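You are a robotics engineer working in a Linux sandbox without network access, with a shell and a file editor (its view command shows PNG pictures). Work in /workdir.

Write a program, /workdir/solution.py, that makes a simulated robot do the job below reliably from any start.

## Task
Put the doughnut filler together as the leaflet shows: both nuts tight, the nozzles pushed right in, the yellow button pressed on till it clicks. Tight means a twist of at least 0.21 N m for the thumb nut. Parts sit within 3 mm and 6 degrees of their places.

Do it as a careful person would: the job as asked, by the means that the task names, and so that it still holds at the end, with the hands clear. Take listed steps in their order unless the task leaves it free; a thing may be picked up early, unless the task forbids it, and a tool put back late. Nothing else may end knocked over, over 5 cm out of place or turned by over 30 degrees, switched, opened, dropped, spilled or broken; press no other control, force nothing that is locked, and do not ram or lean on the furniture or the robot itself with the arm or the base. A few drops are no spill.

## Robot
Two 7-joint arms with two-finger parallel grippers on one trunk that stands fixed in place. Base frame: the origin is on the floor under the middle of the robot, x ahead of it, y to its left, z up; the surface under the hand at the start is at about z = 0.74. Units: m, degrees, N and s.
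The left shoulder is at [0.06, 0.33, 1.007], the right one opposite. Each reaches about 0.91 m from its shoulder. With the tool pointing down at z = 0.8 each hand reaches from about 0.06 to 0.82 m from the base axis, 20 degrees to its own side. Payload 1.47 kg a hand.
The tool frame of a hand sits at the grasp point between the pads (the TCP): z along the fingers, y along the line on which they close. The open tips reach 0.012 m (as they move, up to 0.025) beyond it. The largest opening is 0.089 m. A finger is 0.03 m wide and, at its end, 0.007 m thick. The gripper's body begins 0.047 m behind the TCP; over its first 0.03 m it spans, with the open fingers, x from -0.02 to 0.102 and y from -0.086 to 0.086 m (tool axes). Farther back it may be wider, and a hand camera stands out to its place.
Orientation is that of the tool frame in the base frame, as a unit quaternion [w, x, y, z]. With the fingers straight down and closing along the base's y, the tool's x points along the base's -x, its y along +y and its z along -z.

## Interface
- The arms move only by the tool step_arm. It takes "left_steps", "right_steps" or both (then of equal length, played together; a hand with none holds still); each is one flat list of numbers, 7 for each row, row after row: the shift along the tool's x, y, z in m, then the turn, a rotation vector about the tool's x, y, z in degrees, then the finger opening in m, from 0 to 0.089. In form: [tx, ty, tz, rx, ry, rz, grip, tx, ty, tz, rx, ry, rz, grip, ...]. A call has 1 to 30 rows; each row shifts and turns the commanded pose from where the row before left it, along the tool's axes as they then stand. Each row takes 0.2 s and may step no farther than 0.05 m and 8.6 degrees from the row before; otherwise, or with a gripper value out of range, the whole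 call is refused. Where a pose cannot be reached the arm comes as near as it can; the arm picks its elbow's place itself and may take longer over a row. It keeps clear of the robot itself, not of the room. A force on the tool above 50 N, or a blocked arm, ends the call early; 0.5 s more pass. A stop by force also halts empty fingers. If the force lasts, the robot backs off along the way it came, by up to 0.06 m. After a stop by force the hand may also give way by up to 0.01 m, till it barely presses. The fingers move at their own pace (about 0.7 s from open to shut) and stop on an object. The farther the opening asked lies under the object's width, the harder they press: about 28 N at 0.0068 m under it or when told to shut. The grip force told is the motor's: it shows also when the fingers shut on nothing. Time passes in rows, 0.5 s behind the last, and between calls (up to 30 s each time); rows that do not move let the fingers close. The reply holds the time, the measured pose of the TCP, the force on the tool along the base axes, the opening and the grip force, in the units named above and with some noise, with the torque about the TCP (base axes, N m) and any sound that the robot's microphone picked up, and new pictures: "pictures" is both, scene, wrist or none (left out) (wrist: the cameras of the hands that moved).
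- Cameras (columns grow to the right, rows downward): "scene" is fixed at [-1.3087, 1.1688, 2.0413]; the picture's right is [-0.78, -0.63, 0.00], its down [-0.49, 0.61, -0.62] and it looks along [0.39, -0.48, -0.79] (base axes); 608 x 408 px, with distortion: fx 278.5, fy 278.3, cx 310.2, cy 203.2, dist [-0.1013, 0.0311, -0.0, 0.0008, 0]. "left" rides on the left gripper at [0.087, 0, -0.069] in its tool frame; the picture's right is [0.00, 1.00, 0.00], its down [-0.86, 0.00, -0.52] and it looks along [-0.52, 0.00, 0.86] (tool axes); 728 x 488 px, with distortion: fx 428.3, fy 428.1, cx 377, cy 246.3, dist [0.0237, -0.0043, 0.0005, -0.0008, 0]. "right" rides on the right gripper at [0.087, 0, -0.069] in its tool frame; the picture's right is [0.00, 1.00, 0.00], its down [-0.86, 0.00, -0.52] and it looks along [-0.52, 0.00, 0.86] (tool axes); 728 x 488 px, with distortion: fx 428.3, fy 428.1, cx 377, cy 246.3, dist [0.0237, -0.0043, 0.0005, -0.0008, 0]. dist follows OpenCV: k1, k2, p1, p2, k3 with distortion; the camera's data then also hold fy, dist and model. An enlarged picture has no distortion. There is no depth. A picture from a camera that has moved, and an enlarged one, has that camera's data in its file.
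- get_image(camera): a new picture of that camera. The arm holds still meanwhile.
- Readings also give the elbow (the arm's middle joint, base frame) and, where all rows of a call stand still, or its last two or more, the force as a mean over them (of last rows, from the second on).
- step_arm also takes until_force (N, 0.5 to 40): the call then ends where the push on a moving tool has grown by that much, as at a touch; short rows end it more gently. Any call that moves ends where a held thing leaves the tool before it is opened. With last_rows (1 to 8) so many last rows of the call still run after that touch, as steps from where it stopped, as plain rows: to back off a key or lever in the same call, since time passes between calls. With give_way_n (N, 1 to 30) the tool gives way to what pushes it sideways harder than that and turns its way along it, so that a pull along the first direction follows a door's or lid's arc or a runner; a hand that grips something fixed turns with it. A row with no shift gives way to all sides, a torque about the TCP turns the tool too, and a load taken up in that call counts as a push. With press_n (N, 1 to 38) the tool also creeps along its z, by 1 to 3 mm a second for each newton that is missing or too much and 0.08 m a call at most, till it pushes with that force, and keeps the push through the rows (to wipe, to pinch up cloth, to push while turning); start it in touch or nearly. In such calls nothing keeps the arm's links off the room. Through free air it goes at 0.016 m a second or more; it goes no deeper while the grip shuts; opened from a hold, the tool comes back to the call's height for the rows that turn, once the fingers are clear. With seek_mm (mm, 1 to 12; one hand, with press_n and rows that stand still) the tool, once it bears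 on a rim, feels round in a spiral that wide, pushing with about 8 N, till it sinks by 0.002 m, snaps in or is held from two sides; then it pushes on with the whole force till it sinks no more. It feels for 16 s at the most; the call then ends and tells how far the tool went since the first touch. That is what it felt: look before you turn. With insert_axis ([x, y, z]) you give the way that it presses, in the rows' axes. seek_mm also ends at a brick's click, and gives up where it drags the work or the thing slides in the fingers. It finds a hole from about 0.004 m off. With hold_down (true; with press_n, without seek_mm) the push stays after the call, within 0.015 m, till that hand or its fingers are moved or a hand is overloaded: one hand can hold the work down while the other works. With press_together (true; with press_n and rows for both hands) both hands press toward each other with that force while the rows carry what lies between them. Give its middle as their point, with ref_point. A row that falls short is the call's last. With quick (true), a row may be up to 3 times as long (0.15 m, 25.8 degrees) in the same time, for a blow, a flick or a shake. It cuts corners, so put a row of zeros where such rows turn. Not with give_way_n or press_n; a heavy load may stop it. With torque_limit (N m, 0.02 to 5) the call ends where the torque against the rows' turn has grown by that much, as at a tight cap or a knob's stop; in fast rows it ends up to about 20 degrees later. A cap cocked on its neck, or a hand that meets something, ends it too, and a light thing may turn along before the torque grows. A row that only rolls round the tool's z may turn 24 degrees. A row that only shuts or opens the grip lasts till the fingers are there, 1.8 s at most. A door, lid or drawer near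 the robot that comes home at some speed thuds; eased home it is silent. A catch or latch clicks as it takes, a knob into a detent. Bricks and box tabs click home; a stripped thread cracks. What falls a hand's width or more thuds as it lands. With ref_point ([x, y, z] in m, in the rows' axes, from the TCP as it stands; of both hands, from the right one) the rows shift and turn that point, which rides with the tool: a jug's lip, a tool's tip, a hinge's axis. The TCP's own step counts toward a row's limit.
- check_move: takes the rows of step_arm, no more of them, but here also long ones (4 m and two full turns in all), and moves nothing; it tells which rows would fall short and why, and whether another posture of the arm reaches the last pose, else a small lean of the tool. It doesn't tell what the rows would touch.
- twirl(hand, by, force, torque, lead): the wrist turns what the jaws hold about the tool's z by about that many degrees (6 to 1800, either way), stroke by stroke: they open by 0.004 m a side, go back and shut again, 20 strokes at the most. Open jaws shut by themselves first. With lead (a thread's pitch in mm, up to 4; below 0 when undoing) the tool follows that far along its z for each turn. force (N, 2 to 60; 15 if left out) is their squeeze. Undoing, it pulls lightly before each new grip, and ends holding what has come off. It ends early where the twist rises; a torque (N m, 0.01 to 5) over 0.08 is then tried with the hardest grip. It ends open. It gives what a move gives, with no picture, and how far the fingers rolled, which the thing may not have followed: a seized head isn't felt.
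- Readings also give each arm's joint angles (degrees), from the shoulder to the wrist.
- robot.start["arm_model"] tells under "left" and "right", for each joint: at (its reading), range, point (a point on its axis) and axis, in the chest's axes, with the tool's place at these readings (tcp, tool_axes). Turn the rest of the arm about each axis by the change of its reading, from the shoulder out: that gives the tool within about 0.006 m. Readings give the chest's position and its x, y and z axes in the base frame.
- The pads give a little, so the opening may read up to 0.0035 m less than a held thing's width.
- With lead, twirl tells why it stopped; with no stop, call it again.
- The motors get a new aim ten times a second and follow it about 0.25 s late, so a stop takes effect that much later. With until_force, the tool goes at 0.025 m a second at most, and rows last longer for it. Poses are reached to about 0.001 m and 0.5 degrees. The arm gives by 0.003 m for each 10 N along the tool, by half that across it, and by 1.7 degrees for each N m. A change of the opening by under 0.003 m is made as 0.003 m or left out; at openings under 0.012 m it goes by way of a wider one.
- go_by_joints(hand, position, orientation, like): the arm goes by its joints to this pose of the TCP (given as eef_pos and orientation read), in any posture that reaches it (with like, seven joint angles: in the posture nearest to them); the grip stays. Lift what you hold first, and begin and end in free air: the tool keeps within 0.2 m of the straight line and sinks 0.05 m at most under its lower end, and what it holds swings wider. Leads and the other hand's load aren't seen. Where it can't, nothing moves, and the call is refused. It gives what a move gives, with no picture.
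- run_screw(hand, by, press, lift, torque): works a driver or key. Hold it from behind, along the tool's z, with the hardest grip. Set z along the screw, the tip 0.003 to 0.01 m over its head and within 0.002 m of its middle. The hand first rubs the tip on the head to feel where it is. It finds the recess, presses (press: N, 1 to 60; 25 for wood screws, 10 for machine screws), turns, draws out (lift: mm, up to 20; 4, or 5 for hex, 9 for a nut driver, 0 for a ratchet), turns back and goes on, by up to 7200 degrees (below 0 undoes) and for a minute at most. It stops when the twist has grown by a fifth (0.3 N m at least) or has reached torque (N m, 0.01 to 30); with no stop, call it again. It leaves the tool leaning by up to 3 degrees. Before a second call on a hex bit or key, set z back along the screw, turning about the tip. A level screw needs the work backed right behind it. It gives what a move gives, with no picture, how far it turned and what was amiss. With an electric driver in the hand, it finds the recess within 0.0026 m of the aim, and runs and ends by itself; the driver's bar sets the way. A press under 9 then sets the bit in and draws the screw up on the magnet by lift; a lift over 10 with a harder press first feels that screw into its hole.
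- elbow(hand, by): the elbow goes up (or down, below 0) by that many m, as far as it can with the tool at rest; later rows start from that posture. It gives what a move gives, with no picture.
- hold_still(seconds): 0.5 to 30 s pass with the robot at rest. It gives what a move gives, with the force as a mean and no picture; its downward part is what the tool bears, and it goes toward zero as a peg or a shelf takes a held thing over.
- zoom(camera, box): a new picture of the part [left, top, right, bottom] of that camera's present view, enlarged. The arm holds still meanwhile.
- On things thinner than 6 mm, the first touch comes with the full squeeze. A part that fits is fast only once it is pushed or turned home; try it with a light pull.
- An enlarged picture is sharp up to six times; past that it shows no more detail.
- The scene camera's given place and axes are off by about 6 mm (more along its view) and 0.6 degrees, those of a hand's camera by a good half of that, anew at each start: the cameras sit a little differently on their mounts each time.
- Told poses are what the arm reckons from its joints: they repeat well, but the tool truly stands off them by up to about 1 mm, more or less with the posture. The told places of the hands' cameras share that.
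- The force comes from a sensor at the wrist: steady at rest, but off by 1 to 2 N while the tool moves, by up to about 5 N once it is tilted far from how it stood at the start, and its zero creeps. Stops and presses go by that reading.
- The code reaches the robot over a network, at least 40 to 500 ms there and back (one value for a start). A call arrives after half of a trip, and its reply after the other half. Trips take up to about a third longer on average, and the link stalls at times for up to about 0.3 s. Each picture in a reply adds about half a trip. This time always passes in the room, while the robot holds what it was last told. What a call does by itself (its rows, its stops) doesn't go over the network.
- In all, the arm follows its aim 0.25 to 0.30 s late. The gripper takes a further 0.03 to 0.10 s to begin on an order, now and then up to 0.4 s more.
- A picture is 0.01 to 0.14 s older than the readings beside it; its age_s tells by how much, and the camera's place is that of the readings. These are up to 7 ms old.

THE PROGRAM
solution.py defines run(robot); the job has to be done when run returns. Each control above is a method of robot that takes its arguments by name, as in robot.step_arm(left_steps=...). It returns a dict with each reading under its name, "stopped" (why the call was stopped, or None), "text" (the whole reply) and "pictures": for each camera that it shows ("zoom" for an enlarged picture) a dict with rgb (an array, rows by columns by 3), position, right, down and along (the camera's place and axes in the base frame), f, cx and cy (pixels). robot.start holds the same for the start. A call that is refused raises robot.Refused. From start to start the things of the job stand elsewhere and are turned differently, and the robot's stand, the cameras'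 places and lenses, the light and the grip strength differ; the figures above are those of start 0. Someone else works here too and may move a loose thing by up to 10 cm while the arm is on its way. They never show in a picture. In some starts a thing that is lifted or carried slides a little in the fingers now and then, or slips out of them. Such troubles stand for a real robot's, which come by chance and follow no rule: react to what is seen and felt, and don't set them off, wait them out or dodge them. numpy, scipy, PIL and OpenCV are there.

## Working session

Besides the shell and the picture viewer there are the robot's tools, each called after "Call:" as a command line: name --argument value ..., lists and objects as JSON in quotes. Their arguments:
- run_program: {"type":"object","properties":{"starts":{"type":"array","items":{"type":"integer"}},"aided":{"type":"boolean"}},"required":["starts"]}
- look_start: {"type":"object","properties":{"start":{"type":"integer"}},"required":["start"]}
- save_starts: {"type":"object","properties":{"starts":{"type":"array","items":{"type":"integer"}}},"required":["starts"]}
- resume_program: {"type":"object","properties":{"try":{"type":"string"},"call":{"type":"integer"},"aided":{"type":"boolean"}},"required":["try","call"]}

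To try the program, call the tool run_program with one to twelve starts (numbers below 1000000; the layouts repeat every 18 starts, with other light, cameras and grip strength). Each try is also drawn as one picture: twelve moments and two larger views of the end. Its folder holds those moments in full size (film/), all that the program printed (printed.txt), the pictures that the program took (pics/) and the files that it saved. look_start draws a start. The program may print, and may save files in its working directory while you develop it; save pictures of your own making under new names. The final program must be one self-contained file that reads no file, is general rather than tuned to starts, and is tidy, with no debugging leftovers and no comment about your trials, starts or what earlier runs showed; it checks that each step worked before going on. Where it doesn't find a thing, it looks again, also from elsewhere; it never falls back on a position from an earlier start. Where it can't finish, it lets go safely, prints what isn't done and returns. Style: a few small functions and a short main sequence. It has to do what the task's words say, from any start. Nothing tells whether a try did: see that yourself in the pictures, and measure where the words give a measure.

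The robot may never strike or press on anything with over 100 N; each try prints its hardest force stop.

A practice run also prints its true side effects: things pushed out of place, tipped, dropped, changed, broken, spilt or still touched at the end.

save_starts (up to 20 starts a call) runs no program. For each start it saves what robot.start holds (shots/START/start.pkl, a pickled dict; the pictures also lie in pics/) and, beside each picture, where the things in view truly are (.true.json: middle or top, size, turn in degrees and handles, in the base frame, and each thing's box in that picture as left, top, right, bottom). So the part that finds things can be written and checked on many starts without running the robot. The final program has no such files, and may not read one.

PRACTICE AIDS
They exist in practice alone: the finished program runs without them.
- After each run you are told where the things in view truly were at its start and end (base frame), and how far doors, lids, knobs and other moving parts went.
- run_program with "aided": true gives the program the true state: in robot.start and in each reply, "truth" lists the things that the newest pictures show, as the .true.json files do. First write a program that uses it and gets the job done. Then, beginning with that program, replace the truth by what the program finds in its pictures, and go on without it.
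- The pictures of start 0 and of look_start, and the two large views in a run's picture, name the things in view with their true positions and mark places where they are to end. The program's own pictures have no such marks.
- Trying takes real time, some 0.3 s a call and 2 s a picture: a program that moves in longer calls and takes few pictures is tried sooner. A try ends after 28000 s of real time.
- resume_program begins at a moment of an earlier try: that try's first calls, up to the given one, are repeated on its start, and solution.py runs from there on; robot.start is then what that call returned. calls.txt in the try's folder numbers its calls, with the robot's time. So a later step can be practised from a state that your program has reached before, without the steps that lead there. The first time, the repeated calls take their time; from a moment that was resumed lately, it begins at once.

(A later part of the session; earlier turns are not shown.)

```bash
cd /workdir; cat src/g_task.py src/z_dev.py; cat dev/mk.py
```

```text
# ---------------------------------------------------------------- handling

SIDEWAYS = np.array([0, 1.5, 0, 0, 0, 1.0])     # how closing fingers shift a part, in the tool frame
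SLIDING = np.array([3, 0.3, 3, 0.3, 4, 0.3])    # how it can slide between them
CLOSE = np.array([1.5, 1.5, 0.7, 0, 0, 0.5])    # how far the filler may be off its last known place
PLAY = np.array([0.7, 0.7, 0, 0, 0, 0.3])       # the play of a part on its seat
PITCH, TIGHT = 1.25, 0.3


def close_on(arm, part, grasp):
    """Moves the open fingers in round a part and grips it."""
    T = part.pose @ grasp.pose
    arm.go(T @ pose(z=-30))
    arm.feel(T, 5, 8)
    if arm.off(T) > 3:
        note("  met", arm.reply["stopped"], desc(inv(T) @ arm.pose))  #DEV
        raise Setback(f"the fingers met something on the way to the {part.name}")
    arm.grasp = grasp
    arm.grip(grasp.width - 8)
    note("  gripped", arm.width, arm.reply[arm.hand + "_grasp_force"], "force", arm.force, "off", desc(inv(T) @ arm.pose))  #DEV
    if not arm.grips() or arm.width > grasp.width + 8:
        raise Setback(f"the {part.name} is not between the fingers")
    arm.load, arm.hold, arm.origin = part, inv(arm.pose) @ part.pose, None


def take(bench, part, plan):
    """Hovers over a part, makes sure of where it is, and grips it."""
    arm, expected = plan.arm, part.pose
    arm.opening = plan.grasp.opening
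    bench.travel(arm, expected @ plan.grasp.pose @ pose(z=-HOVER))
    turn = 4 if part.name.startswith("nut") else part.ways <= 2 or expected[2, 2] < 0.99
    view = arm.look()
    quality = fit([part], [view], FLAT * [1, 1, 1, 1, 1, turn], bench.things())
    note("pick", part.name, arm.hand, "lean %.0f" % np.degrees(np.arccos(-arm.pose[2, 2].clip(-1, 1))), "view", view.index, "q %.2f" % quality, "moved", desc(inv(expected) @ part.pose))  #DEV
    if quality < 0.2:
        part.pose = expected
        if part not in bench.found:
            raise Setback(f"the {part.name} is not where it was")
    close_on(arm, part, plan.grasp)


def pick_up(bench, part, plan):
    take(bench, part, plan)
    arm = plan.arm
    view = arm.look()
    before = arm.hold  #DEV
    fit([part], [view], SIDEWAYS, frame=arm.pose, held=True)
    arm.hold, arm.origin = inv(arm.pose) @ part.pose, part.pose
    quality = fit([part], [view], SLIDING / 2, frame=arm.pose, held=True)
    arm.seen = inv(arm.pose) @ part.pose
    note("  held view", view.index, "q %.2f" % quality, "side", desc(arm.hold @ inv(before)), "seen", desc(arm.seen @ inv(arm.hold)))  #DEV
    arm.go(shifted(arm.aim, 30 * UP), 10)
    note("  lifted", arm.width, "force", arm.force)  #DEV


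def release(arm, back=HOVER):
    """Opens the fingers and draws the hand back along them."""
    if arm.load:
        arm.load = None
        arm.grip(arm.grasp.opening)
    arm.go(arm.aim @ pose(z=-back), 17)


def set_down(arm):
    """Lowers the held part till it rests on something, and lets go of it."""
    height = carry(arm.load.pose, arm.load.hull)[:, 2].min() - TABLE
    arm.feel(shifted(arm.aim, -UP * (height + 3)), 5, 5)
    release(arm)


def lay_down(bench, arm, place):
    over = shifted(place @ inv(arm.hold), 25 * UP)
    bench.carry_over(arm, over)
    arm.go(over, 15)
    set_down(arm)


def hand_over(bench, part, first, second):
    """Passes a part from the hand that holds it to the other."""
    giver, taker = first.arm, second.arm
    bench.rise(giver)
    taker.grip(second.grasp.opening)
    taker.swing(first.target @ second.grasp.pose @ pose(z=-STAND_OFF))
    giver.swing(first.target @ inv(giver.hold) @ pose(z=-STAND_OFF))
    giver.go(first.target @ inv(giver.hold), 15)
    try:
        taker.go(part.pose @ second.grasp.pose @ pose(z=-HOVER))
        view, expected = taker.look(), part.pose
        quality = fit([part], [view], SLIDING + 1, [Body(gripper_solids(giver.width), giver.pose)], giver.pose)
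        note("  handover view", view.index, "q %.2f" % quality, "moved", desc(inv(expected) @ part.pose), giver.force, taker.force)  #DEV
        if not quality > 0.3:
            part.pose = expected
        close_on(taker, part, second.grasp)
        taker.origin = second.target
    except Setback:
        taker.grip(second.grasp.opening)
        release(taker, STAND_OFF)
        raise
    release(giver, STAND_OFF)


def shift_to_rest(bench, step):
    """Brings a part that no hand can fit from where it lies to a better rest, or at least out into the open."""
    part, plans = bench.parts[step.part], plan_shift(bench, step)
    note("shift", len(plans), "to", desc(plans[-1].target))  #DEV
    pick_up(bench, part, plans[0])
    if len(plans) > 1:
        hand_over(bench, part, *plans)
    lay_down(bench, plans[-1].arm, plans[-1].target)
    find(bench, part)


def check_hold(arm, view):
    """Allows for the held part having slid in the fingers."""
    part = arm.load
    part.pose = arm.pose @ arm.seen
    unmoved = fit([part], [view], np.full(6, 0.02), frame=arm.pose, held=True)
    quality = fit([part], [view], SLIDING, frame=arm.pose, held=True)
    seen = inv(arm.pose) @ part.pose
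    slid = norm(carry(seen, part.hull) - carry(arm.seen, part.hull), axis=1).max()
    note("  hold view", view.index, "q %.2f %.2f" % (unmoved, quality), "slid %.1f" % slid, desc(seen @ inv(arm.seen)))  #DEV
    if quality > unmoved + 0.15 and slid > 1.5:
        arm.hold, arm.seen = seen @ inv(arm.seen) @ arm.hold, seen
    part.pose = arm.pose @ arm.hold


def check_machine(bench, views, others=()):
    """Corrects the filler's place by these pictures, if they show enough of it."""
    known = [body.pose for body in bench.machine]
    for body in bench.machine:
        body.pose = shifted(body.pose, (TABLE - known[0][2, 3]) * UP)
    quality = fit(bench.machine, views, CLOSE, others, least=60)
    note("  machine view", [view.index for view in views], "q %.2f" % quality, "moved", desc(inv(known[0]) @ bench.machine[0].pose)[:4])  #DEV
    if quality < 0.22:
        for body, place in zip(bench.machine, known):
            body.pose = place
        if bench.machine[0] not in bench.found:
            raise Setback("the filler is not where it was")


def line_up(bench, arm, step, way):
    """Brings the held part before its seat and looks at both; returns the tool pose that seats it."""
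    def home():
        return shifted(seat_of(bench, step) @ way @ inv(arm.hold), (TABLE - bench.machine[0].pose[2, 3]) * UP)

    bench.carry_over(arm, shifted(home(), approach_of(bench, step)))
    views = []
    for _ in range(2):
        views.append(arm.look())
        check_machine(bench, views)
        before = seat_of(bench, step)  #DEV
        if bench.parts[step.host] is not bench.machine[0]:
            quality = fit([bench.parts[step.host]], views, PLAY, bench.machine, least=30)
            note("  host q %.2f" % quality, "moved", desc(inv(before) @ seat_of(bench, step))[:4])  #DEV
        check_hold(arm, views[-1])
        over = shifted(home(), approach_of(bench, step))
        if arm.off(over) < 5:
            break
        arm.go(over, 15)
    return home()


def press(arm, axis, force, rows=np.zeros((10, 6)), **options):
    """Pushes against the axis with this force, through these rows."""
    arm.play(rows, press_n=force, insert_axis=(-axis @ arm.pose[:3, :3]).tolist(), **options)


def waggle(arm, axis):
    """Turns a long part to and fro under a light push, for when only one of its ends has gone in."""
    turns = np.diff(np.r_[0, np.sin(np.arange(1, 17) * np.pi / 4) * np.linspace(0.5, 1.5, 16)])
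    press(arm, axis, 5, [np.r_[0, 0, 0, turn * axis @ arm.pose[:3, :3]] for turn in turns])


def peck(arm, home):
    """Taps round the collar with the hopper's spigot till that goes in; each tap narrows down where the hole is.

    The spigot lands on the rim, or a step lower if its pilot is in the hole; the hand may then give way by a step.
    """
    def within(radius, distance):
        return 1 / (1 + np.exp(5 * np.minimum(distance - radius, 10)))

    x, y, error = np.mgrid[-15:15.1:0.25, -15:15.1:0.25, -3:3.1:0.5]
    odds = (np.exp(-(x * x + y * y) / 4) + 0.05 * np.exp(-(x * x + y * y) / 50)) * np.exp(-error ** 2 / 4)
    for _ in range(25):
        dx, dy, short = (arm.pose - home)[:3, 3]
        if short < 11:
            return
        miss = np.hypot(x - dx, y - dy)
        pilot, rim, lifted = (np.exp(-2 * (short - error - 17.7 - step) ** 2) for step in (-2.7, 0, 2.7))
        odds *= (0.01 + (rim + lifted / 5) * (1 - within(2.8, miss))
                 + (pilot + rim / 5) * within(2.8, miss)) * (1 - within(0.7, miss))
        odds = cv2.GaussianBlur(odds / odds.sum(), (0, 0), 0.6)
        home_in, near = (cv2.filter2D(odds.sum(2), -1, within(r, np.hypot(x, y)[..., 0])) for r in (0.7, 2.8))
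        best = (3 * home_in + near * (1 - near)).argmax()
        over = shifted(home, [x[..., 0].flat[best], y[..., 0].flat[best], 23])
        note("    peck %.1f %.1f -> %.1f; next %.1f %.1f p %.2f %.2f" % (dx, dy, short, *(over - home)[:2, 3], home_in.flat[best], near.flat[best]), arm.force, odd(arm)[:200])  #DEV
        arm.follow([shifted(arm.aim, (23 - short) * UP), over, over])
        arm.feel(shifted(over, -14 * UP), 0.8, 3)


def insert(arm, step, home, axis):
    """Slides the held part on, feeling round for the way where it catches; says whether it got there."""
    def short():
        return (arm.pose - home)[:3, 3] @ axis

    def state(what):  #DEV
        note("  " + what, bool(arm.reply["stopped"]), "short %.1f" % short(), "off", desc(inv(shifted(home, axis * short())) @ arm.pose), arm.force, arm.reply[arm.hand + "_moment"], arm.heard)  #DEV
    long = arm.load.ways <= 2
    arm.go(shifted(home, axis * (step.travel - step.left + 4)), 10)
    for leeway in (2, 3, 4):
        arm.feel(shifted(arm.aim, -axis * (short() + 1.5)), 2.5, 5)
        state("lowered")  #DEV
        if short() > 11 and arm.load.name == "hopper":
            peck(arm, home)
            state("pecked")  #DEV
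        elif short() > leeway:
            press(arm, axis, 6 if long else 9, np.zeros((2, 6)), seek_mm=4)
            state("sought")  #DEV
        if short() > leeway and long:
            waggle(arm, axis)
            state("waggled")  #DEV
        if arm.off(shifted(home, axis * short())) > (3.5 if long else 15) or "hopper" in step.part and short() > 11:
            break
        if short() < leeway:
            return True
    return False


def place(bench, step):
    """Takes a part to its seat, if need be by way of a better rest, and enters it there."""
    part = bench.parts[step.part]
    for _ in range(4):
        plan = plan_step(bench, step)
        if plan:
            break
        shift_to_rest(bench, step)
    else:
        raise Setback(f"no hand can bring the {part.name} to its place")
    arm, way, axis = plan.arm, inv(seat_of(bench, step)) @ plan.target, seat_of(bench, step)[:3, 2]
    pick_up(bench, part, plan)
    for _ in range(3):
        home = line_up(bench, arm, step, way)
        if insert(arm, step, home, axis):
            arm.origin = None
            return arm
        arm.go(shifted(arm.aim, axis * (step.travel + 15 - (arm.pose - home)[:3, 3] @ axis)), 10)
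    raise Setback(f"the {part.name} does not go on")


def hold_entered(bench, step):
    plan = plan_hold(bench, step)
    if plan is None:
        raise Setback(f"no hand can get at the {step.part}")
    take(bench, bench.parts[step.part], plan)
    return plan.arm


def screw_down(bench, step, arm):
    """Turns a nut that sits on its stud till it is tight."""
    if arm and arm.pose[2, 2] > -0.999:
        release(arm)
    if not (arm and arm.load):
        arm = hold_entered(bench, step)
    nut, arm.load, rolled = arm.load, None, 0
    start, left = arm.pose[:3, 3], np.clip(misfit(bench, step)[1], 0, step.left)
    arm.opening = arm.grasp.opening - 5
    if NOTWIRL: nut.pose = shifted(nut.pose, 0 * UP); arm.grip(43); return arm  #DEV
    while rolled < 3600:
        stopped = arm.call("twirl", hand=arm.hand, by=720, force=20, torque=TIGHT, lead=PITCH)
        rolled += abs(arm.reply["fingers rolled"])
        note("  twirled", odd(arm), "at", arm.pose[:3, 3] - start, arm.width, arm.force)  #DEV
        arm.opening = arm.width
        if stopped:
            break
        yaw = np.degrees(np.arctan2(-arm.pose[0, 1], arm.pose[1, 1]))
        arm.go(pose(*start - UP * min(left, rolled * PITCH / 360), yaw) @ DOWN, 2)
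    if "torque" not in (stopped or ""):
        raise Setback(f"the {nut.name} did not get tight ({stopped})")
    return arm


def push_in(bench, step, arm):
    """Pushes an entered nozzle right in."""
    arm = arm or hold_entered(bench, step)
    for force in (10, 14, 18):
        press(arm, seat_of(bench, step)[:3, 2], force)
        note("  pushed", force, odd(arm)[:150], np.array(misfit(bench, step)), arm.force)  #DEV
        if misfit(bench, step)[1] < 1.5:
            break
    return arm


def click_on(bench, step, arm):
    """Presses on the entered button with shut fingers till it clicks."""
    if arm:
        release(arm)
    button, plan = bench.parts[step.part], plan_hold(bench, step)
    if plan is None:
        raise Setback("no hand can get at the button")
    arm, T = plan.arm, button.pose @ plan.grasp.pose
    tips = carry(T, gripper(0).hull)
    T = shifted(T, [*button.centre()[:2], button.top()] - tips[tips[:, 2] < tips[:, 2].min() + 1].mean(0))
    arm.opening = 0
    bench.travel(arm, shifted(T, 25 * UP))
    arm.feel(shifted(T, -6 * UP), 2.5, 5)
    note("  touched", odd(arm)[:100], desc(inv(T) @ arm.pose), arm.force)  #DEV
    for force in (20, 30, 38, 38):
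        if not any("snap" in hand.heard for hand in bench.arms):
            press(arm, UP, force)
            note("  pressed", force, odd(arm)[:100], desc(inv(T) @ arm.pose), arm.force, [k for k in arm.reply if "hear" in k])  #DEV
    if not any("snap" in hand.heard for hand in bench.arms):
        print("The button was pressed as hard as the hand can, but no click was heard.")
    arm.go(shifted(T, 25 * UP), 8)
    arm.opening = plan.grasp.opening
    return arm


FASTENINGS = {"nut": screw_down, "nozzle": push_in, "button": click_on}


def is_seated(bench, step, leeway):
    side, short, turn = misfit(bench, step)
    if NOTWIRL and "nut" in step.part: short -= 7.3  #DEV
    return np.hypot(side, short) < leeway and turn < leeway * (2 if bench.parts[step.part].ways > 2 else 1)


def check_seat(bench, arm, step):
    """Looks whether the part that the hand has just left sits in its place; a doubt gets more pictures."""
    part, views = bench.parts[step.part], [arm.look()]
    way = inv(seat_of(bench, step)) @ nearest_way(part, seat_of(bench, step))
    if NOTWIRL and "nut" in step.part: way = way @ pose(z=7.3)  #DEV
    slack = np.array([0.7, 0.7, 4, 2, 2, 15 if part.name.startswith("nut") else 0.7])
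    for turns, leeway in (((), 2), ((-90, 0, 90), 2.8)):
        views += bench.look_at(arm, seat_of(bench, step)[:3, 3], turns, 1000)
        part.pose = seat_of(bench, step) @ way
        check_machine(bench, views, [part])
        part.pose = seat_of(bench, step) @ way
        quality = fit([part], views, slack, bench.machine, frame=part.pose)
        note("  placed view", [view.index for view in views], "q %.2f" % quality, "misfit", np.array(misfit(bench, step)))  #DEV
        if quality > 0.25 and is_seated(bench, step, leeway):
            part.pose = seat_of(bench, step) @ way
            fit([part], views, PLAY, bench.machine)
            return
    raise Setback(f"the {part.name} does not sit in its place")


def fit_part(bench, step):
    """Does one step of the leaflet, from wherever its part now is."""
    fasten, arm = FASTENINGS.get(step.part.split()[0]), None
    side, short, turn = misfit(bench, step)
    if not (side < 3.5 and turn < 8 and short < step.travel - 2 if fasten else is_seated(bench, step, 2.8)):
        arm = place(bench, step)
    if fasten:
        arm = fasten(bench, step, arm)
    if arm:
        release(arm)
        check_seat(bench, arm, step)
    bench.machine.append(bench.parts[step.part])


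def let_go(bench):
    """Frees both hands, whatever they were doing, and lifts them clear."""
    for arm in bench.arms:
        with contextlib.suppress(Setback):
            if arm.load and arm.origin is not None:
                lay_down(bench, arm, arm.origin)
        with contextlib.suppress(Setback):
            if arm.load and arm.origin is not None:
                set_down(arm)
        with contextlib.suppress(Setback):
            if arm.load or arm.pose[2, 3] < bench.ceiling():
                arm.load = None
                arm.grip(max(arm.opening, arm.width + 8))
                release(arm)
        with contextlib.suppress(Setback):
            bench.rise(arm)


def attempt(bench, part, action, tries=5):
    """Does something with a part; after a setback, lets go, finds things anew and tries again."""
    bench.found.clear()
    for arm in bench.arms:
        arm.heard = ""
    for count in range(tries):
        try:
            if count:
                find(bench, part)
            return action()
        except Setback as setback:
            print(f"{part.name}: {setback}")
            note("SETBACK", setback, desc(part.pose))  #DEV
            let_go(bench)
            if "filler" in str(setback):
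                find(bench, bench.machine[0])
    raise Setback(f"the {part.name} could not be dealt with")


def pull_needed(bench):
    """The shift toward the robot that brings the base within reach for all steps."""
    base, front = bench.machine[0], -unit(sum(board.pose[:3, 1] for board in bench.boards))
    room = min((board.pose - base.pose)[:3, 3] @ front for board in bench.boards) + 105
    counts = {}
    for distance in np.arange(0, max(room, 1), 15):
        counts[distance] = steps_out_of_reach(bench, shifted(base.pose, front * distance))
        if counts[distance] == 0:
            break
    note("pull", "room", room, {int(k): v for k, v in counts.items()})  #DEV
    return front * min(counts, key=counts.get)


def bring_base_near(bench):
    """Slides the base by its plinth, in short strokes, while it stands too far off to be worked on."""
    base = bench.machine[0]
    for _ in range(3):
        start, shift = base.pose, pull_needed(bench)
        if not shift.any():
            return
        shift = unit(shift) * min(norm(shift) + 15, 50)
        plan = plan_move(bench, base, base.grasps, [shifted(start, shift)])
        if plan is None:
            raise Setback("no hand can pull the base nearer")
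        try:
            take(bench, base, plan)
            plan.arm.follow(plan.arm.path(shifted(plan.arm.aim, shift), 6))
            note("  pulled", plan.arm.reply["stopped"], plan.arm.force, plan.arm.width, desc(inv(shifted(start, shift)) @ base.pose))  #DEV
            release(plan.arm)
        finally:
            base.pose = shifted(start, (base.pose - start)[:3, 3] * [1, 1, 0])
        find(bench, base)


def run(robot):
    bench = Bench(robot)
    try:
        survey(bench)
        checkpoint(bench, "survey")  #DEV
        attempt(bench, bench.parts["base"], functools.partial(bring_base_near, bench))
        for step in STEPS:
            checkpoint(bench, step.part)  #DEV
            attempt(bench, bench.parts[step.part], functools.partial(fit_part, bench, step))
    except Setback as setback:
        missing = [step.part for step in STEPS if bench.parts[step.part] not in bench.machine]
        print(f"Not finished: {setback}. Still to be fitted: {', '.join(missing)}.")
    finally:
        let_go(bench)


# ---- dev only
import pickle, time, traceback
np.set_printoptions(precision=2, suppress=True, linewidth=200)
LOG = []; FEAT = []; FINDS = []
def desc(T):
    import warnings; warnings.simplefilter('ignore')
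    return np.r_[T[:3, 3], Rotation.from_matrix(T[:3, :3]).as_euler('ZYX', degrees=True)]
_look = Arm.look
def look(self):
    v = _look(self)
    pic = dict(self.reply['pictures'][self.hand]); pic['rgb'] = None
    LOG.append(dict(hand=self.hand, pic=pic, pose=self.pose, width=self.width, mount=self.mount.copy(), t=self.reply['time_s'],
                    load=self.load and self.load.name, hold=self.hold, seen=self.seen, truth=self.reply.get('truth'),
                    poses={n: p.pose for n, p in BENCH[0].parts.items()}, boards=[b.pose for b in BENCH[0].boards], machine=[p.name for p in BENCH[0].machine]))
    v.index = len(LOG) - 1
    return v
def odd(arm):
    return ' | '.join(l for l in arm.reply['text'].splitlines() if not l.startswith(('left_', 'right_', 'chest', 'time_s')) and 'joints allow' not in l)
Arm.look = look
BENCH = []
_init = Bench.__init__
def init(self, robot): _init(self, robot); BENCH[:] = [self]
Bench.__init__ = init
def save_log(): pickle.dump(LOG, open('log.pkl', 'wb')); pickle.dump(FINDS, open('finds.pkl', 'wb'))
NOTES = []
def note(*a):
    if not NOTES: NOTES.append(open('notes.txt', 'w'))
    print('[%d %.0fs]' % (CALLS[0], NOW[0]), *a, flush=True, file=NOTES[0])
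CALLS, NOW, CKPT = [0], [0.0], {}
class Counted:
    def __init__(s, robot): s._r = robot; s.start = robot.start; s.Refused = robot.Refused
    def __getattr__(s, n):
        f = getattr(s._r, n)
        def g(**k):
            CALLS[0] += 1
            r = f(**k); NOW[0] = r.get('time_s', NOW[0])
            if 'left_eef_pos' in r: s.last = CALLS[0]
            return r
        return g
def checkpoint(bench, name):
    CKPT[name] = dict(call=CALLS[0], poses={n: p.pose for n, p in bench.parts.items()}, boards=[b.pose for b in bench.boards],
                      machine=[p.name for p in bench.machine], arms=[(a.mount.copy(), a.opening, a.load and a.load.name, a.hold) for a in bench.arms])
    pickle.dump(CKPT, open('ckpt.pkl', 'wb')); save_log(); note('==', name, time.strftime('%H:%M:%S'), 'cpu %.0f' % time.process_time())
def restore(bench, c):
    CALLS[0] = c['call']
    for n, T in c['poses'].items(): bench.parts[n].pose = T
    for b, T in zip(bench.boards, c['boards']): b.pose = T
    bench.machine = [bench.parts[n] for n in c['machine']]
    for a, (m, o, l, h) in zip(bench.arms, c['arms']): a.mount[:] = m; a.opening = o; a.load = l and bench.parts[l]; a.hold = h
RESUME = None
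# usage: mk.py driver [UPTO] [run ckptname]
import sys,glob,pickle,base64,subprocess
src=''.join(open(f).read() for f in sorted(glob.glob('/workdir/src/[a-y]_*.py')))
if sys.argv[1]=='final':
    src=''.join(l for l in src.splitlines(True) if not l.rstrip().endswith('#DEV'))
else:
    src+=open('/workdir/src/z_dev.py').read()+open(f'/workdir/dev/{sys.argv[1]}.py').read()
    src+=f"\nUPTO={sys.argv[2] if len(sys.argv)>2 else 99}\n"
    if len(sys.argv)>3:
        c=pickle.load(open(glob.glob(f'/workdir/runs/{sys.argv[3]}*/ckpt.pkl')[0],'rb'))[sys.argv[4]]
        src+=f"import base64\nRESUME=pickle.loads(base64.b64decode({base64.b64encode(pickle.dumps(c))!r}))\n"
        print('resume at call',c['call'])
open('/workdir/solution.py','w').write(src)
subprocess.run(['python3','-c','import solution'],cwd='/workdir')
```

```bash
cd /workdir; cat src/c_vision.py; cat dev/r7.py dev/r6.py; cat dev/pr.sh
```

```text
# ---------------------------------------------------------------- seeing

FLAT = np.array([4, 4, 0, 0, 0, 3.0])    # how far a fit may move a resting thing: x, y, z and three turns
LOOSE = np.array([4, 4, 6, 8, 8, 8.0])
ARM_ERROR = np.array([0.4, 0.4, 0.4, 0.04, 0.04, 0.04])
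RAY_STEPS = np.array([1.5, 3, 5, 8, 12, 17, 23, 30, 40, 52, 66, 82, 100, 125, 150])
CLUTTER = 0.8
OFFSETS = np.arange(-16, 16.1, 0.25)     # pixels across an edge


class View:
    """An undistorted hand-camera picture.

    `mount` is that camera's correction, shared by its views; `blockers` are point clouds that hide the table.
    """

    def __init__(self, picture, mount, blockers):
        self.K = np.array([[picture["f"], 0, picture["cx"]], [0, picture["fy"], picture["cy"]], [0, 0, 1]])
        self.told, self.mount = pose(*1000 * np.array(picture["position"])), mount
        axes = np.c_[picture["right"], picture["down"], picture["along"]]
        self.told[:3, :3] = Rotation.from_matrix(axes).as_matrix()
        rgb = np.ascontiguousarray(picture["rgb"])
        maps = cv2.initUndistortRectifyMap(self.K, np.array(picture["dist"]), None, self.K, rgb.shape[1::-1], cv2.CV_32F)
        self.rgb = cv2.remap(rgb, *maps, cv2.INTER_CUBIC, borderMode=cv2.BORDER_REPLICATE)
        smooth = cv2.GaussianBlur(self.rgb.astype(np.float32), (0, 0), 0.6)
        self.slopes = [(2 * cv2.Sobel(smooth, cv2.CV_32F, *d)).astype(np.int16) for d in ((1, 0), (0, 1))]
        self.inside = np.pad(np.ones(np.subtract(rgb.shape[:2], 10), np.uint8), 5)
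        hidden = np.zeros_like(self.inside)
        for points in blockers:
            self.cover(hidden, points)
        self.open, self.responses = self.inside * (1 - hidden), {}

    def cover(self, mask, points):
        ahead = points[carry(inv(self.told), points)[:, 2] > 10]
        if len(ahead):
            outline = cv2.convexHull(self.project(ahead).astype(np.int32))
            cv2.fillConvexPoly(mask, outline, 1)
            cv2.polylines(mask, [outline], True, 1, 16)

    def pose(self):
        return self.told @ twisted(self.mount)

    def project(self, points):
        q = carry(inv(self.pose()), points) @ self.K.T
        return q[..., :2] / np.maximum(q[..., 2:], 1)

    def pick(self, image, uv, *channel):
        """The image's values at these pixels; those outside get the border's."""
        u, v = [np.clip(uv[..., i] + 0.5, 0, image.shape[1 - i] - 1).astype(int) for i in (0, 1)]
        return image[(v, u) + channel]

    def outline(self, body, place, others=(), sparse=1, faint=False):
        """The body's edge points that face the camera unhidden, and the edges' normals in the picture."""
        eye = self.pose()[:3, 3]
        edges = body.edges(sparse * body.spacing, carry(inv(place), eye))
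        if faint:
            edges = np.vstack([edges, body.edges(body.spacing)])
        points, tangents = carry(place, edges[:, :3]), edges[:, 3:] @ place[:3, :3].T
        rays = points[:, None] + unit(eye - points)[:, None] * RAY_STEPS[:, None]
        depth = np.min([body.distance(rays, place)] + [o.distance(rays) for o in others if o is not body], axis=0)
        along = self.project(points + 0.1 * tangents) - self.project(points)
        seen = (depth.min(1) > -0.1) & (norm(np.cross(tangents, unit(eye - points)), axis=1) > 0.3)
        return points[seen], unit(along[seen, ::-1] * [-1, 1])

    def ignore(self, bodies, screens):
        """Wipes out the edges of known bodies, and all that the screens cover."""
        known = np.zeros_like(self.open)
        for body in bodies:
            points, normals = self.outline(body, body.pose, bodies, faint=True)
            uv, along = self.project(points), normals[:, ::-1] * [-1, 1] * body.spacing
            cv2.polylines(known, np.int32(np.stack([uv - along, uv + along], 1) + 0.5), False, 1, 4)
        for body in screens:
            self.cover(known, carry(body.pose, body.hull))
        self.open, self.responses = self.open * (1 - known), {}
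        self.slopes = [slope * self.open[..., None] for slope in self.slopes]

    def response(self, spread):
        """For eight directions, one under the other: how clear an edge lies within `spread` pixels, and the mask."""
        if spread not in self.responses:
            gx, gy = np.float32(self.slopes) / 16
            angle = np.arctan2(2 * (gx * gy).sum(2), (gx * gx - gy * gy).sum(2)) / 2
            strength = np.clip(np.sqrt((gx * gx + gy * gy).sum(2)) / 14 - 0.2, 0, 1)
            disc = cv2.getStructuringElement(cv2.MORPH_ELLIPSE, (2 * spread + 1,) * 2)
            layers = [cv2.dilate(strength * (np.abs(np.cos(angle - k * np.pi / 8)) > 0.96), disc) for k in range(8)]
            layers = [np.dstack([layer - CLUTTER * cv2.blur(layer, (61, 61)), np.ones_like(layer)]) for layer in layers]
            self.responses[spread] = np.vstack(np.int8(100 * np.array(layers)) * np.int8(self.open[..., None]))
        return self.responses[spread]

    def evidence(self, body, place, poses, blur):
        """For each of these poses near `place`: how many outline points lie near edges, and how many there are.

        Points out of sight count only in part.
        """
        points, normals = self.outline(body, place, sparse=2)
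        if not len(points):
            return np.zeros((len(poses), 2))
        spread = int(np.clip(blur * self.K[0, 0] / norm((self.pose() - place)[:3, 3]), 1, 6))
        local = inv(place) @ np.c_[points, np.ones(len(points))].T
        u, v, depth = (np.float32(self.K @ inv(self.pose())[:3] @ poses) @ np.float32(local)).transpose(1, 0, 2)
        layer = np.float32(np.round(np.arctan2(normals[:, 1], normals[:, 0]) * 8 / np.pi) % 8 * len(self.open))
        found = cv2.remap(self.response(spread).view(np.uint8), u / depth,
                          np.clip(v / depth, 0, len(self.open) - 1) + layer, cv2.INTER_NEAREST).view(np.int8)
        return np.c_[found[..., 0].sum(1), 0.7 * found[..., 1].sum(1) + 30 * len(points)] / 100

    def probe(self, body, others, held=False):
        """For each edge point in sight: its place, how its picture moves with it, and the edges at OFFSETS."""
        points, normals = self.outline(body, body.pose, others)
        seen = self.pick(self.inside if held else self.open, self.project(points)) > 0
        points, normals = points[seen], normals[seen]
        if not len(points):
            return points, points, np.zeros((0, len(OFFSETS)))
        uv, tangents = self.project(points), normals[:, ::-1] * [-1, 1]
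        probes = uv[:, None] + normals[:, None] * OFFSETS[:, None]
        slope = np.stack([sum(cv2.remap(g, (probes + k * tangents[:, None]).astype(np.float32), None, cv2.INTER_CUBIC)
                              for k in (-1.5, 0, 1.5)) / 48 for g in self.slopes], -1)
        across, along = [norm(np.einsum("nscd,nd->nsc", slope, d), axis=2) for d in (normals, tangents)]
        strength = np.maximum(across - 1.5 * along, 0) * (across >= maximum_filter1d(across, 5))
        strength[:, [0, -1]] = 0
        motion = np.stack([((self.project(points + 0.1 * e) - uv) * normals).sum(1) for e in np.eye(3)], 1) / 0.1
        return points, motion, strength ** 2 / (strength ** 2 + 25)


def jacobian(frame, points, motion):
    """How edge points move in the picture as they are shifted and turned in this frame."""
    motion = motion @ frame[:3, :3]
    return np.c_[motion, np.radians(np.cross(carry(inv(frame), points), motion))]


def move(body, frame, delta):
    body.pose = frame @ twisted(delta) @ inv(frame) @ body.pose


def best_guess(J, edges, slack):
    """Tries many parameters within about `slack` of zero for those that put most points on edges."""
    random, best = np.random.default_rng(0), np.zeros((1, len(slack)))
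    for pixels, blur in ((7, 1.8), (2, 1.2), (0.7, 0.8)):
        spread = np.linalg.cholesky(inv(J.T @ J / len(J) / pixels ** 2 * len(slack) / 2 + np.diag(slack ** -2.0)))
        tries = best[:, None] + random.normal(size=(len(best), 3000 // len(best), len(slack))) @ spread.T
        tries = np.vstack([best, *tries])
        gaps = np.arange(-12, 13) / 4
        worth = np.max([np.roll(edges, int(4 * g), 1) * np.exp(-0.5 * (g / blur) ** 2) for g in gaps], axis=0)
        worth[:, [0, -1]] = 0
        at = np.clip((tries @ J.T - OFFSETS[0]) * 4 + 0.5, 0, len(OFFSETS) - 1).astype(int)
        score = worth[np.arange(len(J)), at].mean(1) - 0.004 * ((tries / slack) ** 2).sum(1)
        best = tries[np.argsort(-score)[:12]]
    return best[0]


def refine(J, edges, step, so_far, slack, reaches=(1.2, 1.0, 0.8, 0.7, 0.7)):
    """Least squares on the nearest edges; returns the step and how well each point then lies on an edge."""
    for reach in reaches:
        worth = edges * np.exp(-0.5 * ((OFFSETS - (J @ step)[:, None]) / reach) ** 2)
        weighted = J.T * worth.max(1)
        step = np.linalg.solve(weighted @ J + np.diag(slack ** -2.0),
                               weighted @ OFFSETS[worth.argmax(1)] - so_far / slack ** 2)
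    return step, worth.max(1)


def fit(bodies, views, slack=FLAT, others=(), frame=None, held=False, least=8):
    """Moves the bodies as one onto the pictures' edges.

    Returns how well they fit, from 0 to 1, or NaN if fewer than `least` of their edge points are in sight.
    """
    frame = pose(*bodies[0].centre()) if frame is None else frame
    slack, total = np.maximum(slack, 1e-3), np.zeros(6)
    for first in (True, False):
        found = [view.probe(body, [*bodies, *others], held) for view in views for body in bodies]
        points, motion, edges = map(np.concatenate, zip(*found))
        if len(points) < (least if first else 1):
            return np.nan
        J, some = jacobian(frame, points, motion), slice(None, None, 1 + len(points) // 500)
        step = best_guess(J[some], edges[some], slack) if first else np.zeros(6)
        step, worth = refine(J, edges, step, total, slack)
        total += step
        for body in bodies:
            move(body, frame, step)
    return worth.sum() / (len(worth) + 5)


def calibrate(bodies, views):
    """Finds one camera's mount, and the resting bodies' places, from where each view alone puts each body."""
    slack = np.r_[3, 3, 5, 0.3, 0.3, 0.3, np.tile(2 * FLAT, len(bodies)), np.tile(ARM_ERROR, len(views))] + 1e-3
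    rows, misses = [], []
    for (i, body), (j, view) in itertools.product(enumerate(bodies, 1), enumerate(views, 1 + len(bodies))):
        points, motion, edges = view.probe(body, bodies)
        if len(points) < 100:
            continue
        own, free = jacobian(pose(*body.centre()), points, motion), np.array([6, 6, 6, 0.3, 0.3, 1.0])
        step, worth = refine(own, edges, best_guess(own, edges, free), 0, free)
        if worth.mean() > 0.35:
            J = np.zeros((len(points), len(slack)))
            J[:, :6] = J[:, 6 * j:6 * j + 6] = -jacobian(view.pose(), points, motion)
            J[:, 6 * i:6 * i + 6] = own
            rows.append(J * np.sqrt(worth)[:, None])
            misses.append(own @ step * np.sqrt(worth))
    if len(rows) < 3:
        raise Setback("a hand camera could not be calibrated")
    J, so_far = np.vstack(rows), np.r_[views[0].mount, np.zeros(len(slack) - 6)]
    step = np.linalg.solve(J.T @ J + np.diag(slack ** -2.0), J.T @ np.concatenate(misses) - so_far / slack ** 2)
    views[0].mount += step[:6]
    for body, delta in zip(bodies, step[6:].reshape(-1, 6)):
        move(body, pose(*body.centre()), delta)


def likeness(body, views, place, poses, blur):
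    """How well the body's outline lies on edges, to within `blur` mm, at each of these poses near `place`."""
    on_edges, count = sum(view.evidence(body, place, poses, blur) for view in views).T
    return on_edges / (count + 15)


def scan(body, views, places, span, step, ground=None):
    """Slides the body over a grid round each place, resting on the relief `ground` if there is one.

    Returns (likeness, pose) for the best few spots of each place, best first.
    """
    ticks = np.arange(-span, span + 0.1, step)
    ranked = []
    for place in places:
        poses = np.tile(place, (len(ticks) ** 2, 1, 1))
        poses[:, :2, 3] += list(itertools.product(ticks, ticks))
        if ground is not None:
            feet = carry(place, body.hull[::1 + len(body.hull) // 60]) + (poses - place)[:, None, :3, 3]
            poses[:, 2, 3] += (ground[tuple(cell(feet).T[::-1])].T - feet[..., 2]).max(1)
        scores = likeness(body, views, place, poses, step / 2)
        peaks = np.flatnonzero(scores == cv2.dilate(scores.reshape(len(ticks), -1), np.ones((5, 5))).ravel())
        ranked += [(scores[i], poses[i]) for i in peaks[np.argsort(-scores[peaks])[:5]]]
    return sorted(ranked, key=lambda item: -item[0])


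def climb(body, views, place):
    """Jiggles a rough pose in all six ways toward a better likeness; returns both."""
    random = np.random.default_rng(0)
    for blur in (3.5, 3.5, 2.5, 1.5, 1.5):
        steps = random.normal(size=(1000, 6)) * random.random((1000, 1)) * blur * np.repeat([2, 120 / max(body.radius, 25)], 3)
        turns = Rotation.from_rotvec(steps[:, 3:], degrees=True).as_matrix()
        poses = np.tile(place, (len(steps), 1, 1))
        poses[:, :3, :3] = turns @ place[:3, :3]
        poses[:, :3, 3] += steps[:, :3] + (place - poses)[:, :3, :3] @ body.middle
        sunk = TABLE - (poses[:, 2, :3] @ body.hull.T).min(1) - poses[:, 2, 3]
        scores = likeness(body, views, place, poses, blur) - 0.03 * np.maximum(sunk - 1, 0)
        place = poses[scores.argmax()]
    return scores.max(), place


def hues(rgb):
    """Hue in degrees from -60 to 300, or NaN where the colour is pale or dark."""
    hsv = cv2.cvtColor(rgb.reshape(1, -1, 3).astype(np.float32), cv2.COLOR_RGB2HSV)[0]
    return np.where((hsv[:, 1] > 0.2) & (hsv[:, 2] > 35), (hsv[:, 0] + 60) % 360 - 60, np.nan)


def blueness(rgb):
    red, green, blue = np.log(rgb).T
    return np.minimum(blue - red, 2 * (blue - green))


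def blue_boards(views):
    """Rough poses of the two blue drying boards, the left one first."""
    x, y = np.mgrid[150:1050:5, -900:1000:5]
    points = np.c_[x.ravel(), y.ravel(), np.full(x.size, TABLE + BOARD_TOP)]
    votes = np.zeros(x.size)
    for view in views:
        cast = np.median(np.vstack([other.rgb[other.open > 0][::50] for other in views if other.mount is view.mount]), axis=0)
        uv = view.project(points)
        colour = view.pick(cv2.blur(view.rgb, (3, 3)), uv) + 8.0
        votes += view.pick(view.open, uv) * np.where((blueness(colour) > 0.08) & (blueness(colour / (cast + 8)) > 0.18), 1, -0.5)
    blue = cv2.morphologyEx((votes > 0).reshape(x.shape).astype(np.uint8), cv2.MORPH_OPEN, np.ones((2, 2)))
    blue = cv2.morphologyEx(blue, cv2.MORPH_CLOSE, np.ones((11, 11)))
    matches = []
    for yaw in range(0, 180, 3):
        a, b, _ = np.abs(np.mgrid[-250:251:5, -250:251:5, :1].reshape(3, -1).T @ pose(yaw=yaw)[:3, :3]).T
        edge = np.maximum(a - 125, b - 165).reshape(101, 101)
        overlap = cv2.filter2D(np.float32(blue), -1, np.select([edge < 0, edge < 30], [1, -0.5]), borderType=0)
        matches += [(overlap.flat[i], yaw, i) for i in np.flatnonzero(overlap == cv2.dilate(overlap, np.ones((41, 41))))
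                    if overlap.flat[i] > 1500]
    boards = []
    for _, yaw, i in sorted(matches, reverse=True):
        if all(norm(points[i, :2] - board[:2, 3]) > 240 for board in boards):
            boards.append(pose(*points[i, :2], TABLE, yaw))
    return sorted(boards[:2], key=lambda T: -T[1, 3])
# forced drops with the real search
import zlib
RESUME=None; NOTWIRL=True; RNG=[None]; DROPPED=set(); PDROP=0.4
def DROP(arm,poses):
    part=arm.load
    if part.name in DROPPED or arm.origin is None: return False
    DROPPED.add(part.name)
    if RNG[0].random()>PDROP: return False
    k=max(2,int(RNG[0].uniform(0.05,1.0)*len(poses)))
    arm.follow(poses[1:k]); arm.load=None; note('  TEST DROP',part.name,'at %d/%d'%(k,len(poses)),desc(part.pose))
    arm.grip(arm.grasp.width+6)
    raise Setback(f"the {part.name} slipped out of the fingers (test)")
def run(robot):
    seed=zlib.crc32(np.ascontiguousarray(robot.start['pictures']['left']['rgb']).tobytes()); RNG[0]=np.random.default_rng(seed)
    bench=Bench(Counted(robot))
    try:
        survey(bench); checkpoint(bench,'survey')
        attempt(bench,bench.machine[0],lambda: bring_base_near(bench),3)
        for step in STEPS[:UPTO]:
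            part=bench.parts[step.part]
            checkpoint(bench,step.part)
            try: attempt(bench,part,lambda: fit_part(bench,step),4)
            except Setback as e:
                note('GAVE UP',e); print('GAVE UP',e)
                if step.part in('block','sleeve','gasket','plate','plunger','hopper'): break
            if NOW[0]>2200: break
        checkpoint(bench,'end')
    except Exception as e: traceback.print_exc(); note('CRASH',e)
    finally:
        save_log()
        try: let_go(bench)
        except Exception: traceback.print_exc()
# plain driver: the real run(), with logging, optional resume
LOST={}; RESUME=None; NOTWIRL=False
def DROP(arm,poses): return False
_run=run
def run(robot):
    try:
        if RESUME:
            bench=Bench(Counted(robot)); restore(bench,RESUME)
            bench.keep_out.append(Body([Box(600, 10, z, z + 31) for z in range(0, 310, 31)], bench.boards[0].pose @ pose(20, 200, roll=-25)))
            for step in STEPS[:UPTO]:
                if bench.parts[step.part] in bench.machine: continue
                if step.part in LOST: bench.parts[step.part].pose=pose(*LOST[step.part],762); find(bench,bench.parts[step.part])
                checkpoint(bench,step.part); attempt(bench,bench.parts[step.part],lambda: fit_part(bench,step))
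            let_go(bench)
        else: _run(Counted(robot))
    except Exception: traceback.print_exc(); note('CRASH')
    checkpoint(BENCH[0],'end')
#!/bin/bash
# short form of a run's notes: pr.sh run from to [width]
d=$(ls -d /workdir/runs/$1); f=$d/notes.txt; [ -f $f ] || f=$d/printed.txt
sed -n "/== ${2:-survey}/,/== ${3:-end}/p" $f | grep -vE '^(left|right|chest)[_ ]|^time_s|  find ' | sed -E 's/; the commanded pose[^s]*(still|as far along as the tool got|is now the measured one)?//; s/the force on the tool changed by as much as was asked/FORCE/; s/ now lies on the row.s line, as far along as the tool got//; s/ +/ /g' | cut -c1-${4:-170}
```

```bash
cd /workdir; for s in 103 109 104 106; do echo "== $s"; grep -n -B6 -A3 "refused" runs/024_start$s/notes.txt | grep -v "  find " | cut -c1-260; done
```

```text
== 103
140-[250 647s]   FIND plate 0.68 round [475.77 195.14] at [473.88 223.35 761.79] [-88.86   7.79 179.83]
141-[250 647s] shift 2 to [ 288.43 -244.48  763.     90.      0.      0.  ]
142-[253 685s] pick plate left lean 7 view 65 q 0.82 moved [-0.84 -0.11  0.11  0.    0.    0.  ]
143-[256 690s]   gripped 56.0 22.2 force [-1.2  0.2  2.4] off [ 0.16  0.4  -0.09  0.11  0.07  0.08]
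144-[257 692s]   held view 66 q 0.83 side [ 0.    0.31  0.   -0.08  0.    0.  ] seen [-0.58  0.29  0.86  0.01  0.09 -0.18]
145-[258 694s]   lifted 56.0 force [ 0.2  0.  -2.6]
146:[262 700s] SETBACK go_by_joints was refused: it found no way there; nothing moved [473.29 222.5  980.02 -88.77   7.55 179.9 ]
147-[265 708s]   carried [241. 166.  91.  66.] off 0.9  [ 21.4   9.   -4.2 136.7  14.3  33.   96.5]
149-[279 734s]   FIND plate 0.87 round [473.73 224.25] at [473.91 223.73 761.71] [ -88.99    7.72 -179.95]
150-[279 734s] shift 2 to [ 288.43 -244.48  763.     90.      0.      0.  ]
151-[282 749s] pick plate left lean 7 view 70 q 0.86 moved [-0.51 -0.13  0.07  0.03  0.    0.  ]
152-[285 754s]   gripped 56.0 21.9 force [ 0.6 -0.1 -0.5] off [ 0.18  0.31 -0.32  0.16 -0.1  -0.12]
153-[286 755s]   held view 71 q 0.83 side [-0.    0.51  0.   -0.07  0.   -0.  ] seen [-0.84 -0.17  0.74 -0.07  0.01 -0.01]
154-[287 757s]   lifted 56.0 force [ 0.  -0.1 -2.9]
155:[291 764s] SETBACK go_by_joints was refused: it found no way there; nothing moved [473.96 222.46 980.45 -88.89   7.63 179.95]
156-[294 771s]   carried [241. 166.  91.  66.] off 0.7  [  9.6   9.    7.5 136.9  11.   32.1  98.6]
157-[301 783s] GAVE UP the plate could not be dealt with
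158-[301 783s] == end 06:28:22 cpu 185
== 109
219-[268 900s]   FIND sleeve 0.37 round [327.54  86.99] at [419.13 185.41 750.67] [-158.61    4.71   92.63]
220-[268 900s] shift 1 to [400. 200. 741. -90.   0.   0.]
221:[269 900s] SETBACK go_by_joints was refused: it found no way there; nothing moved [ 220.39 -342.17  752.4   179.48   -0.     90.  ]
229:[279 955s] SETBACK go_by_joints was refused: it found no way there; nothing moved [ 185.23 -394.77  752.4     0.22    0.     90.  ]
== 104
26-[63 160s]   FIND block 0.94 round [623.26 311.54] at [649.15 346.67 783.  ] [ 86.8   0.  180. ]
27-[63 160s] shift 2 to [ 409.29 -213.54  763.    -90.      0.      0.  ]
28-[66 197s] pick block left lean 0 view 23 q 0.94 moved [-0.3   0.46 -0.   -0.01 -0.    0.  ]
29-[69 202s]   gripped 56.0 27.6 force [-1.7  0.3  0.7] off [ 0.26 -0.58 -0.09  0.04 -0.09  0.24]
30-[70 203s]   held view 24 q 0.89 side [-0.   -0.38 -0.    0.1   0.   -0.  ] seen [-0.    0.    0.01 -0.    0.05 -0.  ]
31-[71 205s]   lifted 56.0 force [-0.2  0.1 -5.6]
32:[75 211s] SETBACK go_by_joints was refused: it found no way there; nothing moved [649.66 345.6  995.99  86.71   0.16 179.83]
33-[79 218s]   TEST DROP block at 7/11 [650.14 346.12 846.98  86.71  -0.25 179.76]
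== 106
121-[212 461s]   FIND nut 2 0.83 round [511.52 298.63] at [458.27 237.08 754.9 ] [  -5.16   -0.   -180.  ]
122-[212 461s] shift 2 to [352.7  87.  763.  -75.    0.    0. ]
123-[215 479s] pick nut 2 left lean 0 view 59 q 0.37 moved [ 0.07 -1.44 -0.    3.93  0.   -0.  ]
124-[218 484s]   gripped 16.9 24.5 force [ 0.1 -0.1  0. ] off [-0.03  0.26 -0.11 -0.02  0.1   0.21]
125-[219 484s]   held view 60 q 0.26 side [-0.    0.12 -0.    0.02 -0.   -0.  ] seen [ 1.12  0.02 -0.99 -0.   -1.6  -0.02]
126-[220 486s]   lifted 16.9 force [-0.8 -0.4 -0.3]
127:[224 492s] SETBACK go_by_joints was refused: it found no way there; nothing moved [ 457.95  238.75  985.5    -9.22    0.2  -179.72]
128-[228 501s]   carried [258. 183. 108.  85.] off 0.4  [  14.     2.1   -1.1  140.8    0.2   36.9 -116.4]
130-[242 527s]   FIND nut 2 0.85 round [458.51 238.26] at [458.57 236.77 754.9 ] [ -4.61  -0.   180.  ]
```

```bash
cd /workdir; sed -n 257,263p runs/024_start103/calls.txt | cut -c1-420; echo; sed -n 70,76p runs/024_start104/calls.txt | cut -c1-420; echo; sed -n 219,225p runs/024_start106/calls.txt | cut -c1-420; echo;  sed -n 264,280p runs/024_start109/calls.txt | cut -c1-420; dev/pr.sh 024_start109 sleeve end 200
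```

```text
257 691.5 s step_arm
258 693.5 s step_arm
259 696.1 s step_arm
260 697.5 s step_arm
261 700.1 s go_by_joints
262 703.3 s go_by_joints
263 704.5 s step_arm

70 203.1 s step_arm
71 204.8 s step_arm
72 207.4 s step_arm
73 208.7 s step_arm
74 211.0 s go_by_joints
75 212.4 s step_arm
76 215.5 s go_by_joints

219 484.5 s step_arm
220 486.1 s step_arm
221 489.0 s step_arm
222 490.2 s step_arm
223 492.5 s go_by_joints
224 494.1 s step_arm
225 497.1 s go_by_joints

264 889.8 s step_arm
265 896.1 s go_by_joints
266 896.9 s step_arm
267 899.5 s go_by_joints
268 900.3 s step_arm
269 925.7 s step_arm
270 928.1 s go_by_joints
271 933.3 s go_by_joints
272 934.1 s step_arm
273 940.0 s go_by_joints
274 940.8 s step_arm
275 942.8 s go_by_joints
276 943.6 s step_arm
277 955.0 s step_arm
278 955.9 s step_arm
279 960.6 s go_by_joints
280 961.4 s step_arm
[123 426s] == sleeve 06:25:27 cpu 405
[127 433s] pick sleeve right lean 0 view 44 q 0.70 moved [-0.29 0.26 0. 0. -0. 0. ]
[130 438s] gripped 24.5 27.3 force [ 0.1 -0.1 -0.2] off [-0.07 -0.22 -0.31 0.29 0.09 0.24]
[131 438s] held view 45 q 0.52 side [-0. -0.22 -0. 0.03 -0. -0. ] seen [-0.11 -0.06 -0.72 0. 0.64 -0.05]
[132 440s] lifted 24.5 force [ 0.2 -0.1 -0.5]
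[134 445s] TEST DROP sleeve at 17/20 [ 341.48 -377.14 856.7 -92.57 0.3 -0.05]
[135 446s] SETBACK the sleeve slipped out of the fingers (test) [ 341.48 -377.14 856.7 -92.57 0.3 -0.05]
[143 460s] FIND sleeve 0.29 round [ 341.49 -377.22] at [ 222.23 -239.4 754.32] [ 87.48 -8.44 104.67]
[159 516s] FIND sleeve 0.27 round [ 375.37 -289.03] at [ 423.46 -427.09 752.4 ] [-4.41 -0. 90. ]
[175 577s] FIND sleeve 0.39 round [ 367.59 -448.46] at [ 220.53 -326.37 752.4 ] [179.48 -0. 90. ]
[191 634s] FIND sleeve 0.36 round [ 225.37 -289.03] at [ 249.53 -355.92 752.4 ] [89.57 -0. 90. ]
[198 662s] FIND sleeve 0.31 round [ 525.37 -289.03] at [ 503.63 -350.22 765.05] [87.88 -6.99 94.22]
[214 714s] FIND sleeve 0.36 round [ 346.14 -132.22] at [ 219.11 -363.03 752.4 ] [-89.44 -0. 90. ]
[221 743s] FIND sleeve 0.27 round [ 563.2 -490.16] at [ 440.9 -396.94 752.4 ] [176.45 -0. 90. ]
[237 795s] FIND sleeve 0.21 round [ 321.72 -663.62] at [ 222.07 -567.74 744.34] [ 2.91 7.15 102.48]
[244 820s] FIND sleeve 0.28 round [ 545.43 -115.31] at [586.88 -49.12 805.96] [-83.05 -3.76 100.89]
[251 844s] FIND sleeve 0.22 round [ 517.32 -705.33] at [ 372.69 -848.35 753.25] [-111.24 -10.25 75.73]
[268 900s] FIND sleeve 0.37 round [327.54 86.99] at [419.13 185.41 750.67] [-158.61 4.71 92.63]
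[268 900s] shift 1 to [400. 200. 741. -90. 0. 0.]
[269 900s] SETBACK go_by_joints was refused: it found no way there; nothing moved [ 220.39 -342.17 752.4 179.48 -0. 90. ]
[279 955s] SETBACK go_by_joints was refused: it found no way there; nothing moved [ 185.23 -394.77 752.4 0.22 0. 90. ]
[286 971s] FIND sleeve 0.32 round [ 185.29 -410.57] at [ 246.2 -348.24 753.54] [-92.75 -5.8 102.47]
[302 1028s] FIND sleeve 0.37 round [ 225.37 -289.03] at [ 249.12 -347.14 752.4 ] [-90.1 0. 90. ]
[318 1088s] FIND sleeve 0.39 round [ 367.59 -448.46] at [ 223.88 -423.14 752.4 ] [ 0.25 -0. 90. ]
[325 1117s] FIND sleeve 0.31 round [ 375.37 -289.03] at [ 335.5 -328.06 836.04] [179.7 9.16 4.28]
[341 1175s] FIND sleeve 0.29 round [ 321.72 -663.62] at [ 216.92 -545.28 752.4 ] [-89.5 0. 90. ]
[357 1225s] FIND sleeve 0.33 round [ 346.14 -132.22] at [ 218.44 -326.07 752.4 ] [88.49 0. 90. ]
[373 1276s] FIND sleeve 0.27 round [ 525.37 -289.03] at [ 414.04 -419.59 752.4 ] [-97.05 -0. 90. ]
[380 1302s] FIND sleeve 0.16 round [ 563.2 -490.16] at [ 414.02 -399.03 760.62] [ 92.72 15.49 122.03]
[387 1324s] FIND sleeve 0.22 round [ 517.32 -705.33] at [ 376.34 -850.34 757.59] [156.8 -9.93 121.34]
[394 1347s] FIND sleeve 0.12 round [ 545.43 -115.31] at [416.01 9.35 783.43] [ 95.3 -3.73 102.1 ]
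[411 1398s] FIND sleeve 0.39 round [327.54 86.99] at [406.2 202.77 752.4 ] [-55.63 -0. 90. ]
[411 1398s] shift 1 to [ 303.52 -629.07 763. -120. 0. 0. ]
[415 1431s] pick sleeve right lean 61 view 163 q 0.13 moved [ 1.65 -0. 5.88 -0. -3.22 -0. ]
[418 1439s] gripped 16.5 0.1 force [ 1.2 0.8 -0.6] off [ 0.35 0.64 -0.05 0.02 0.13 0.03]
[418 1439s] SETBACK the sleeve is not between the fingers [419.24 211.69 752.4 -55.63 -0. 90. ]
[421 1443s] GAVE UP the sleeve could not be dealt with
[421 1443s] == end 06:49:50 cpu 788
```

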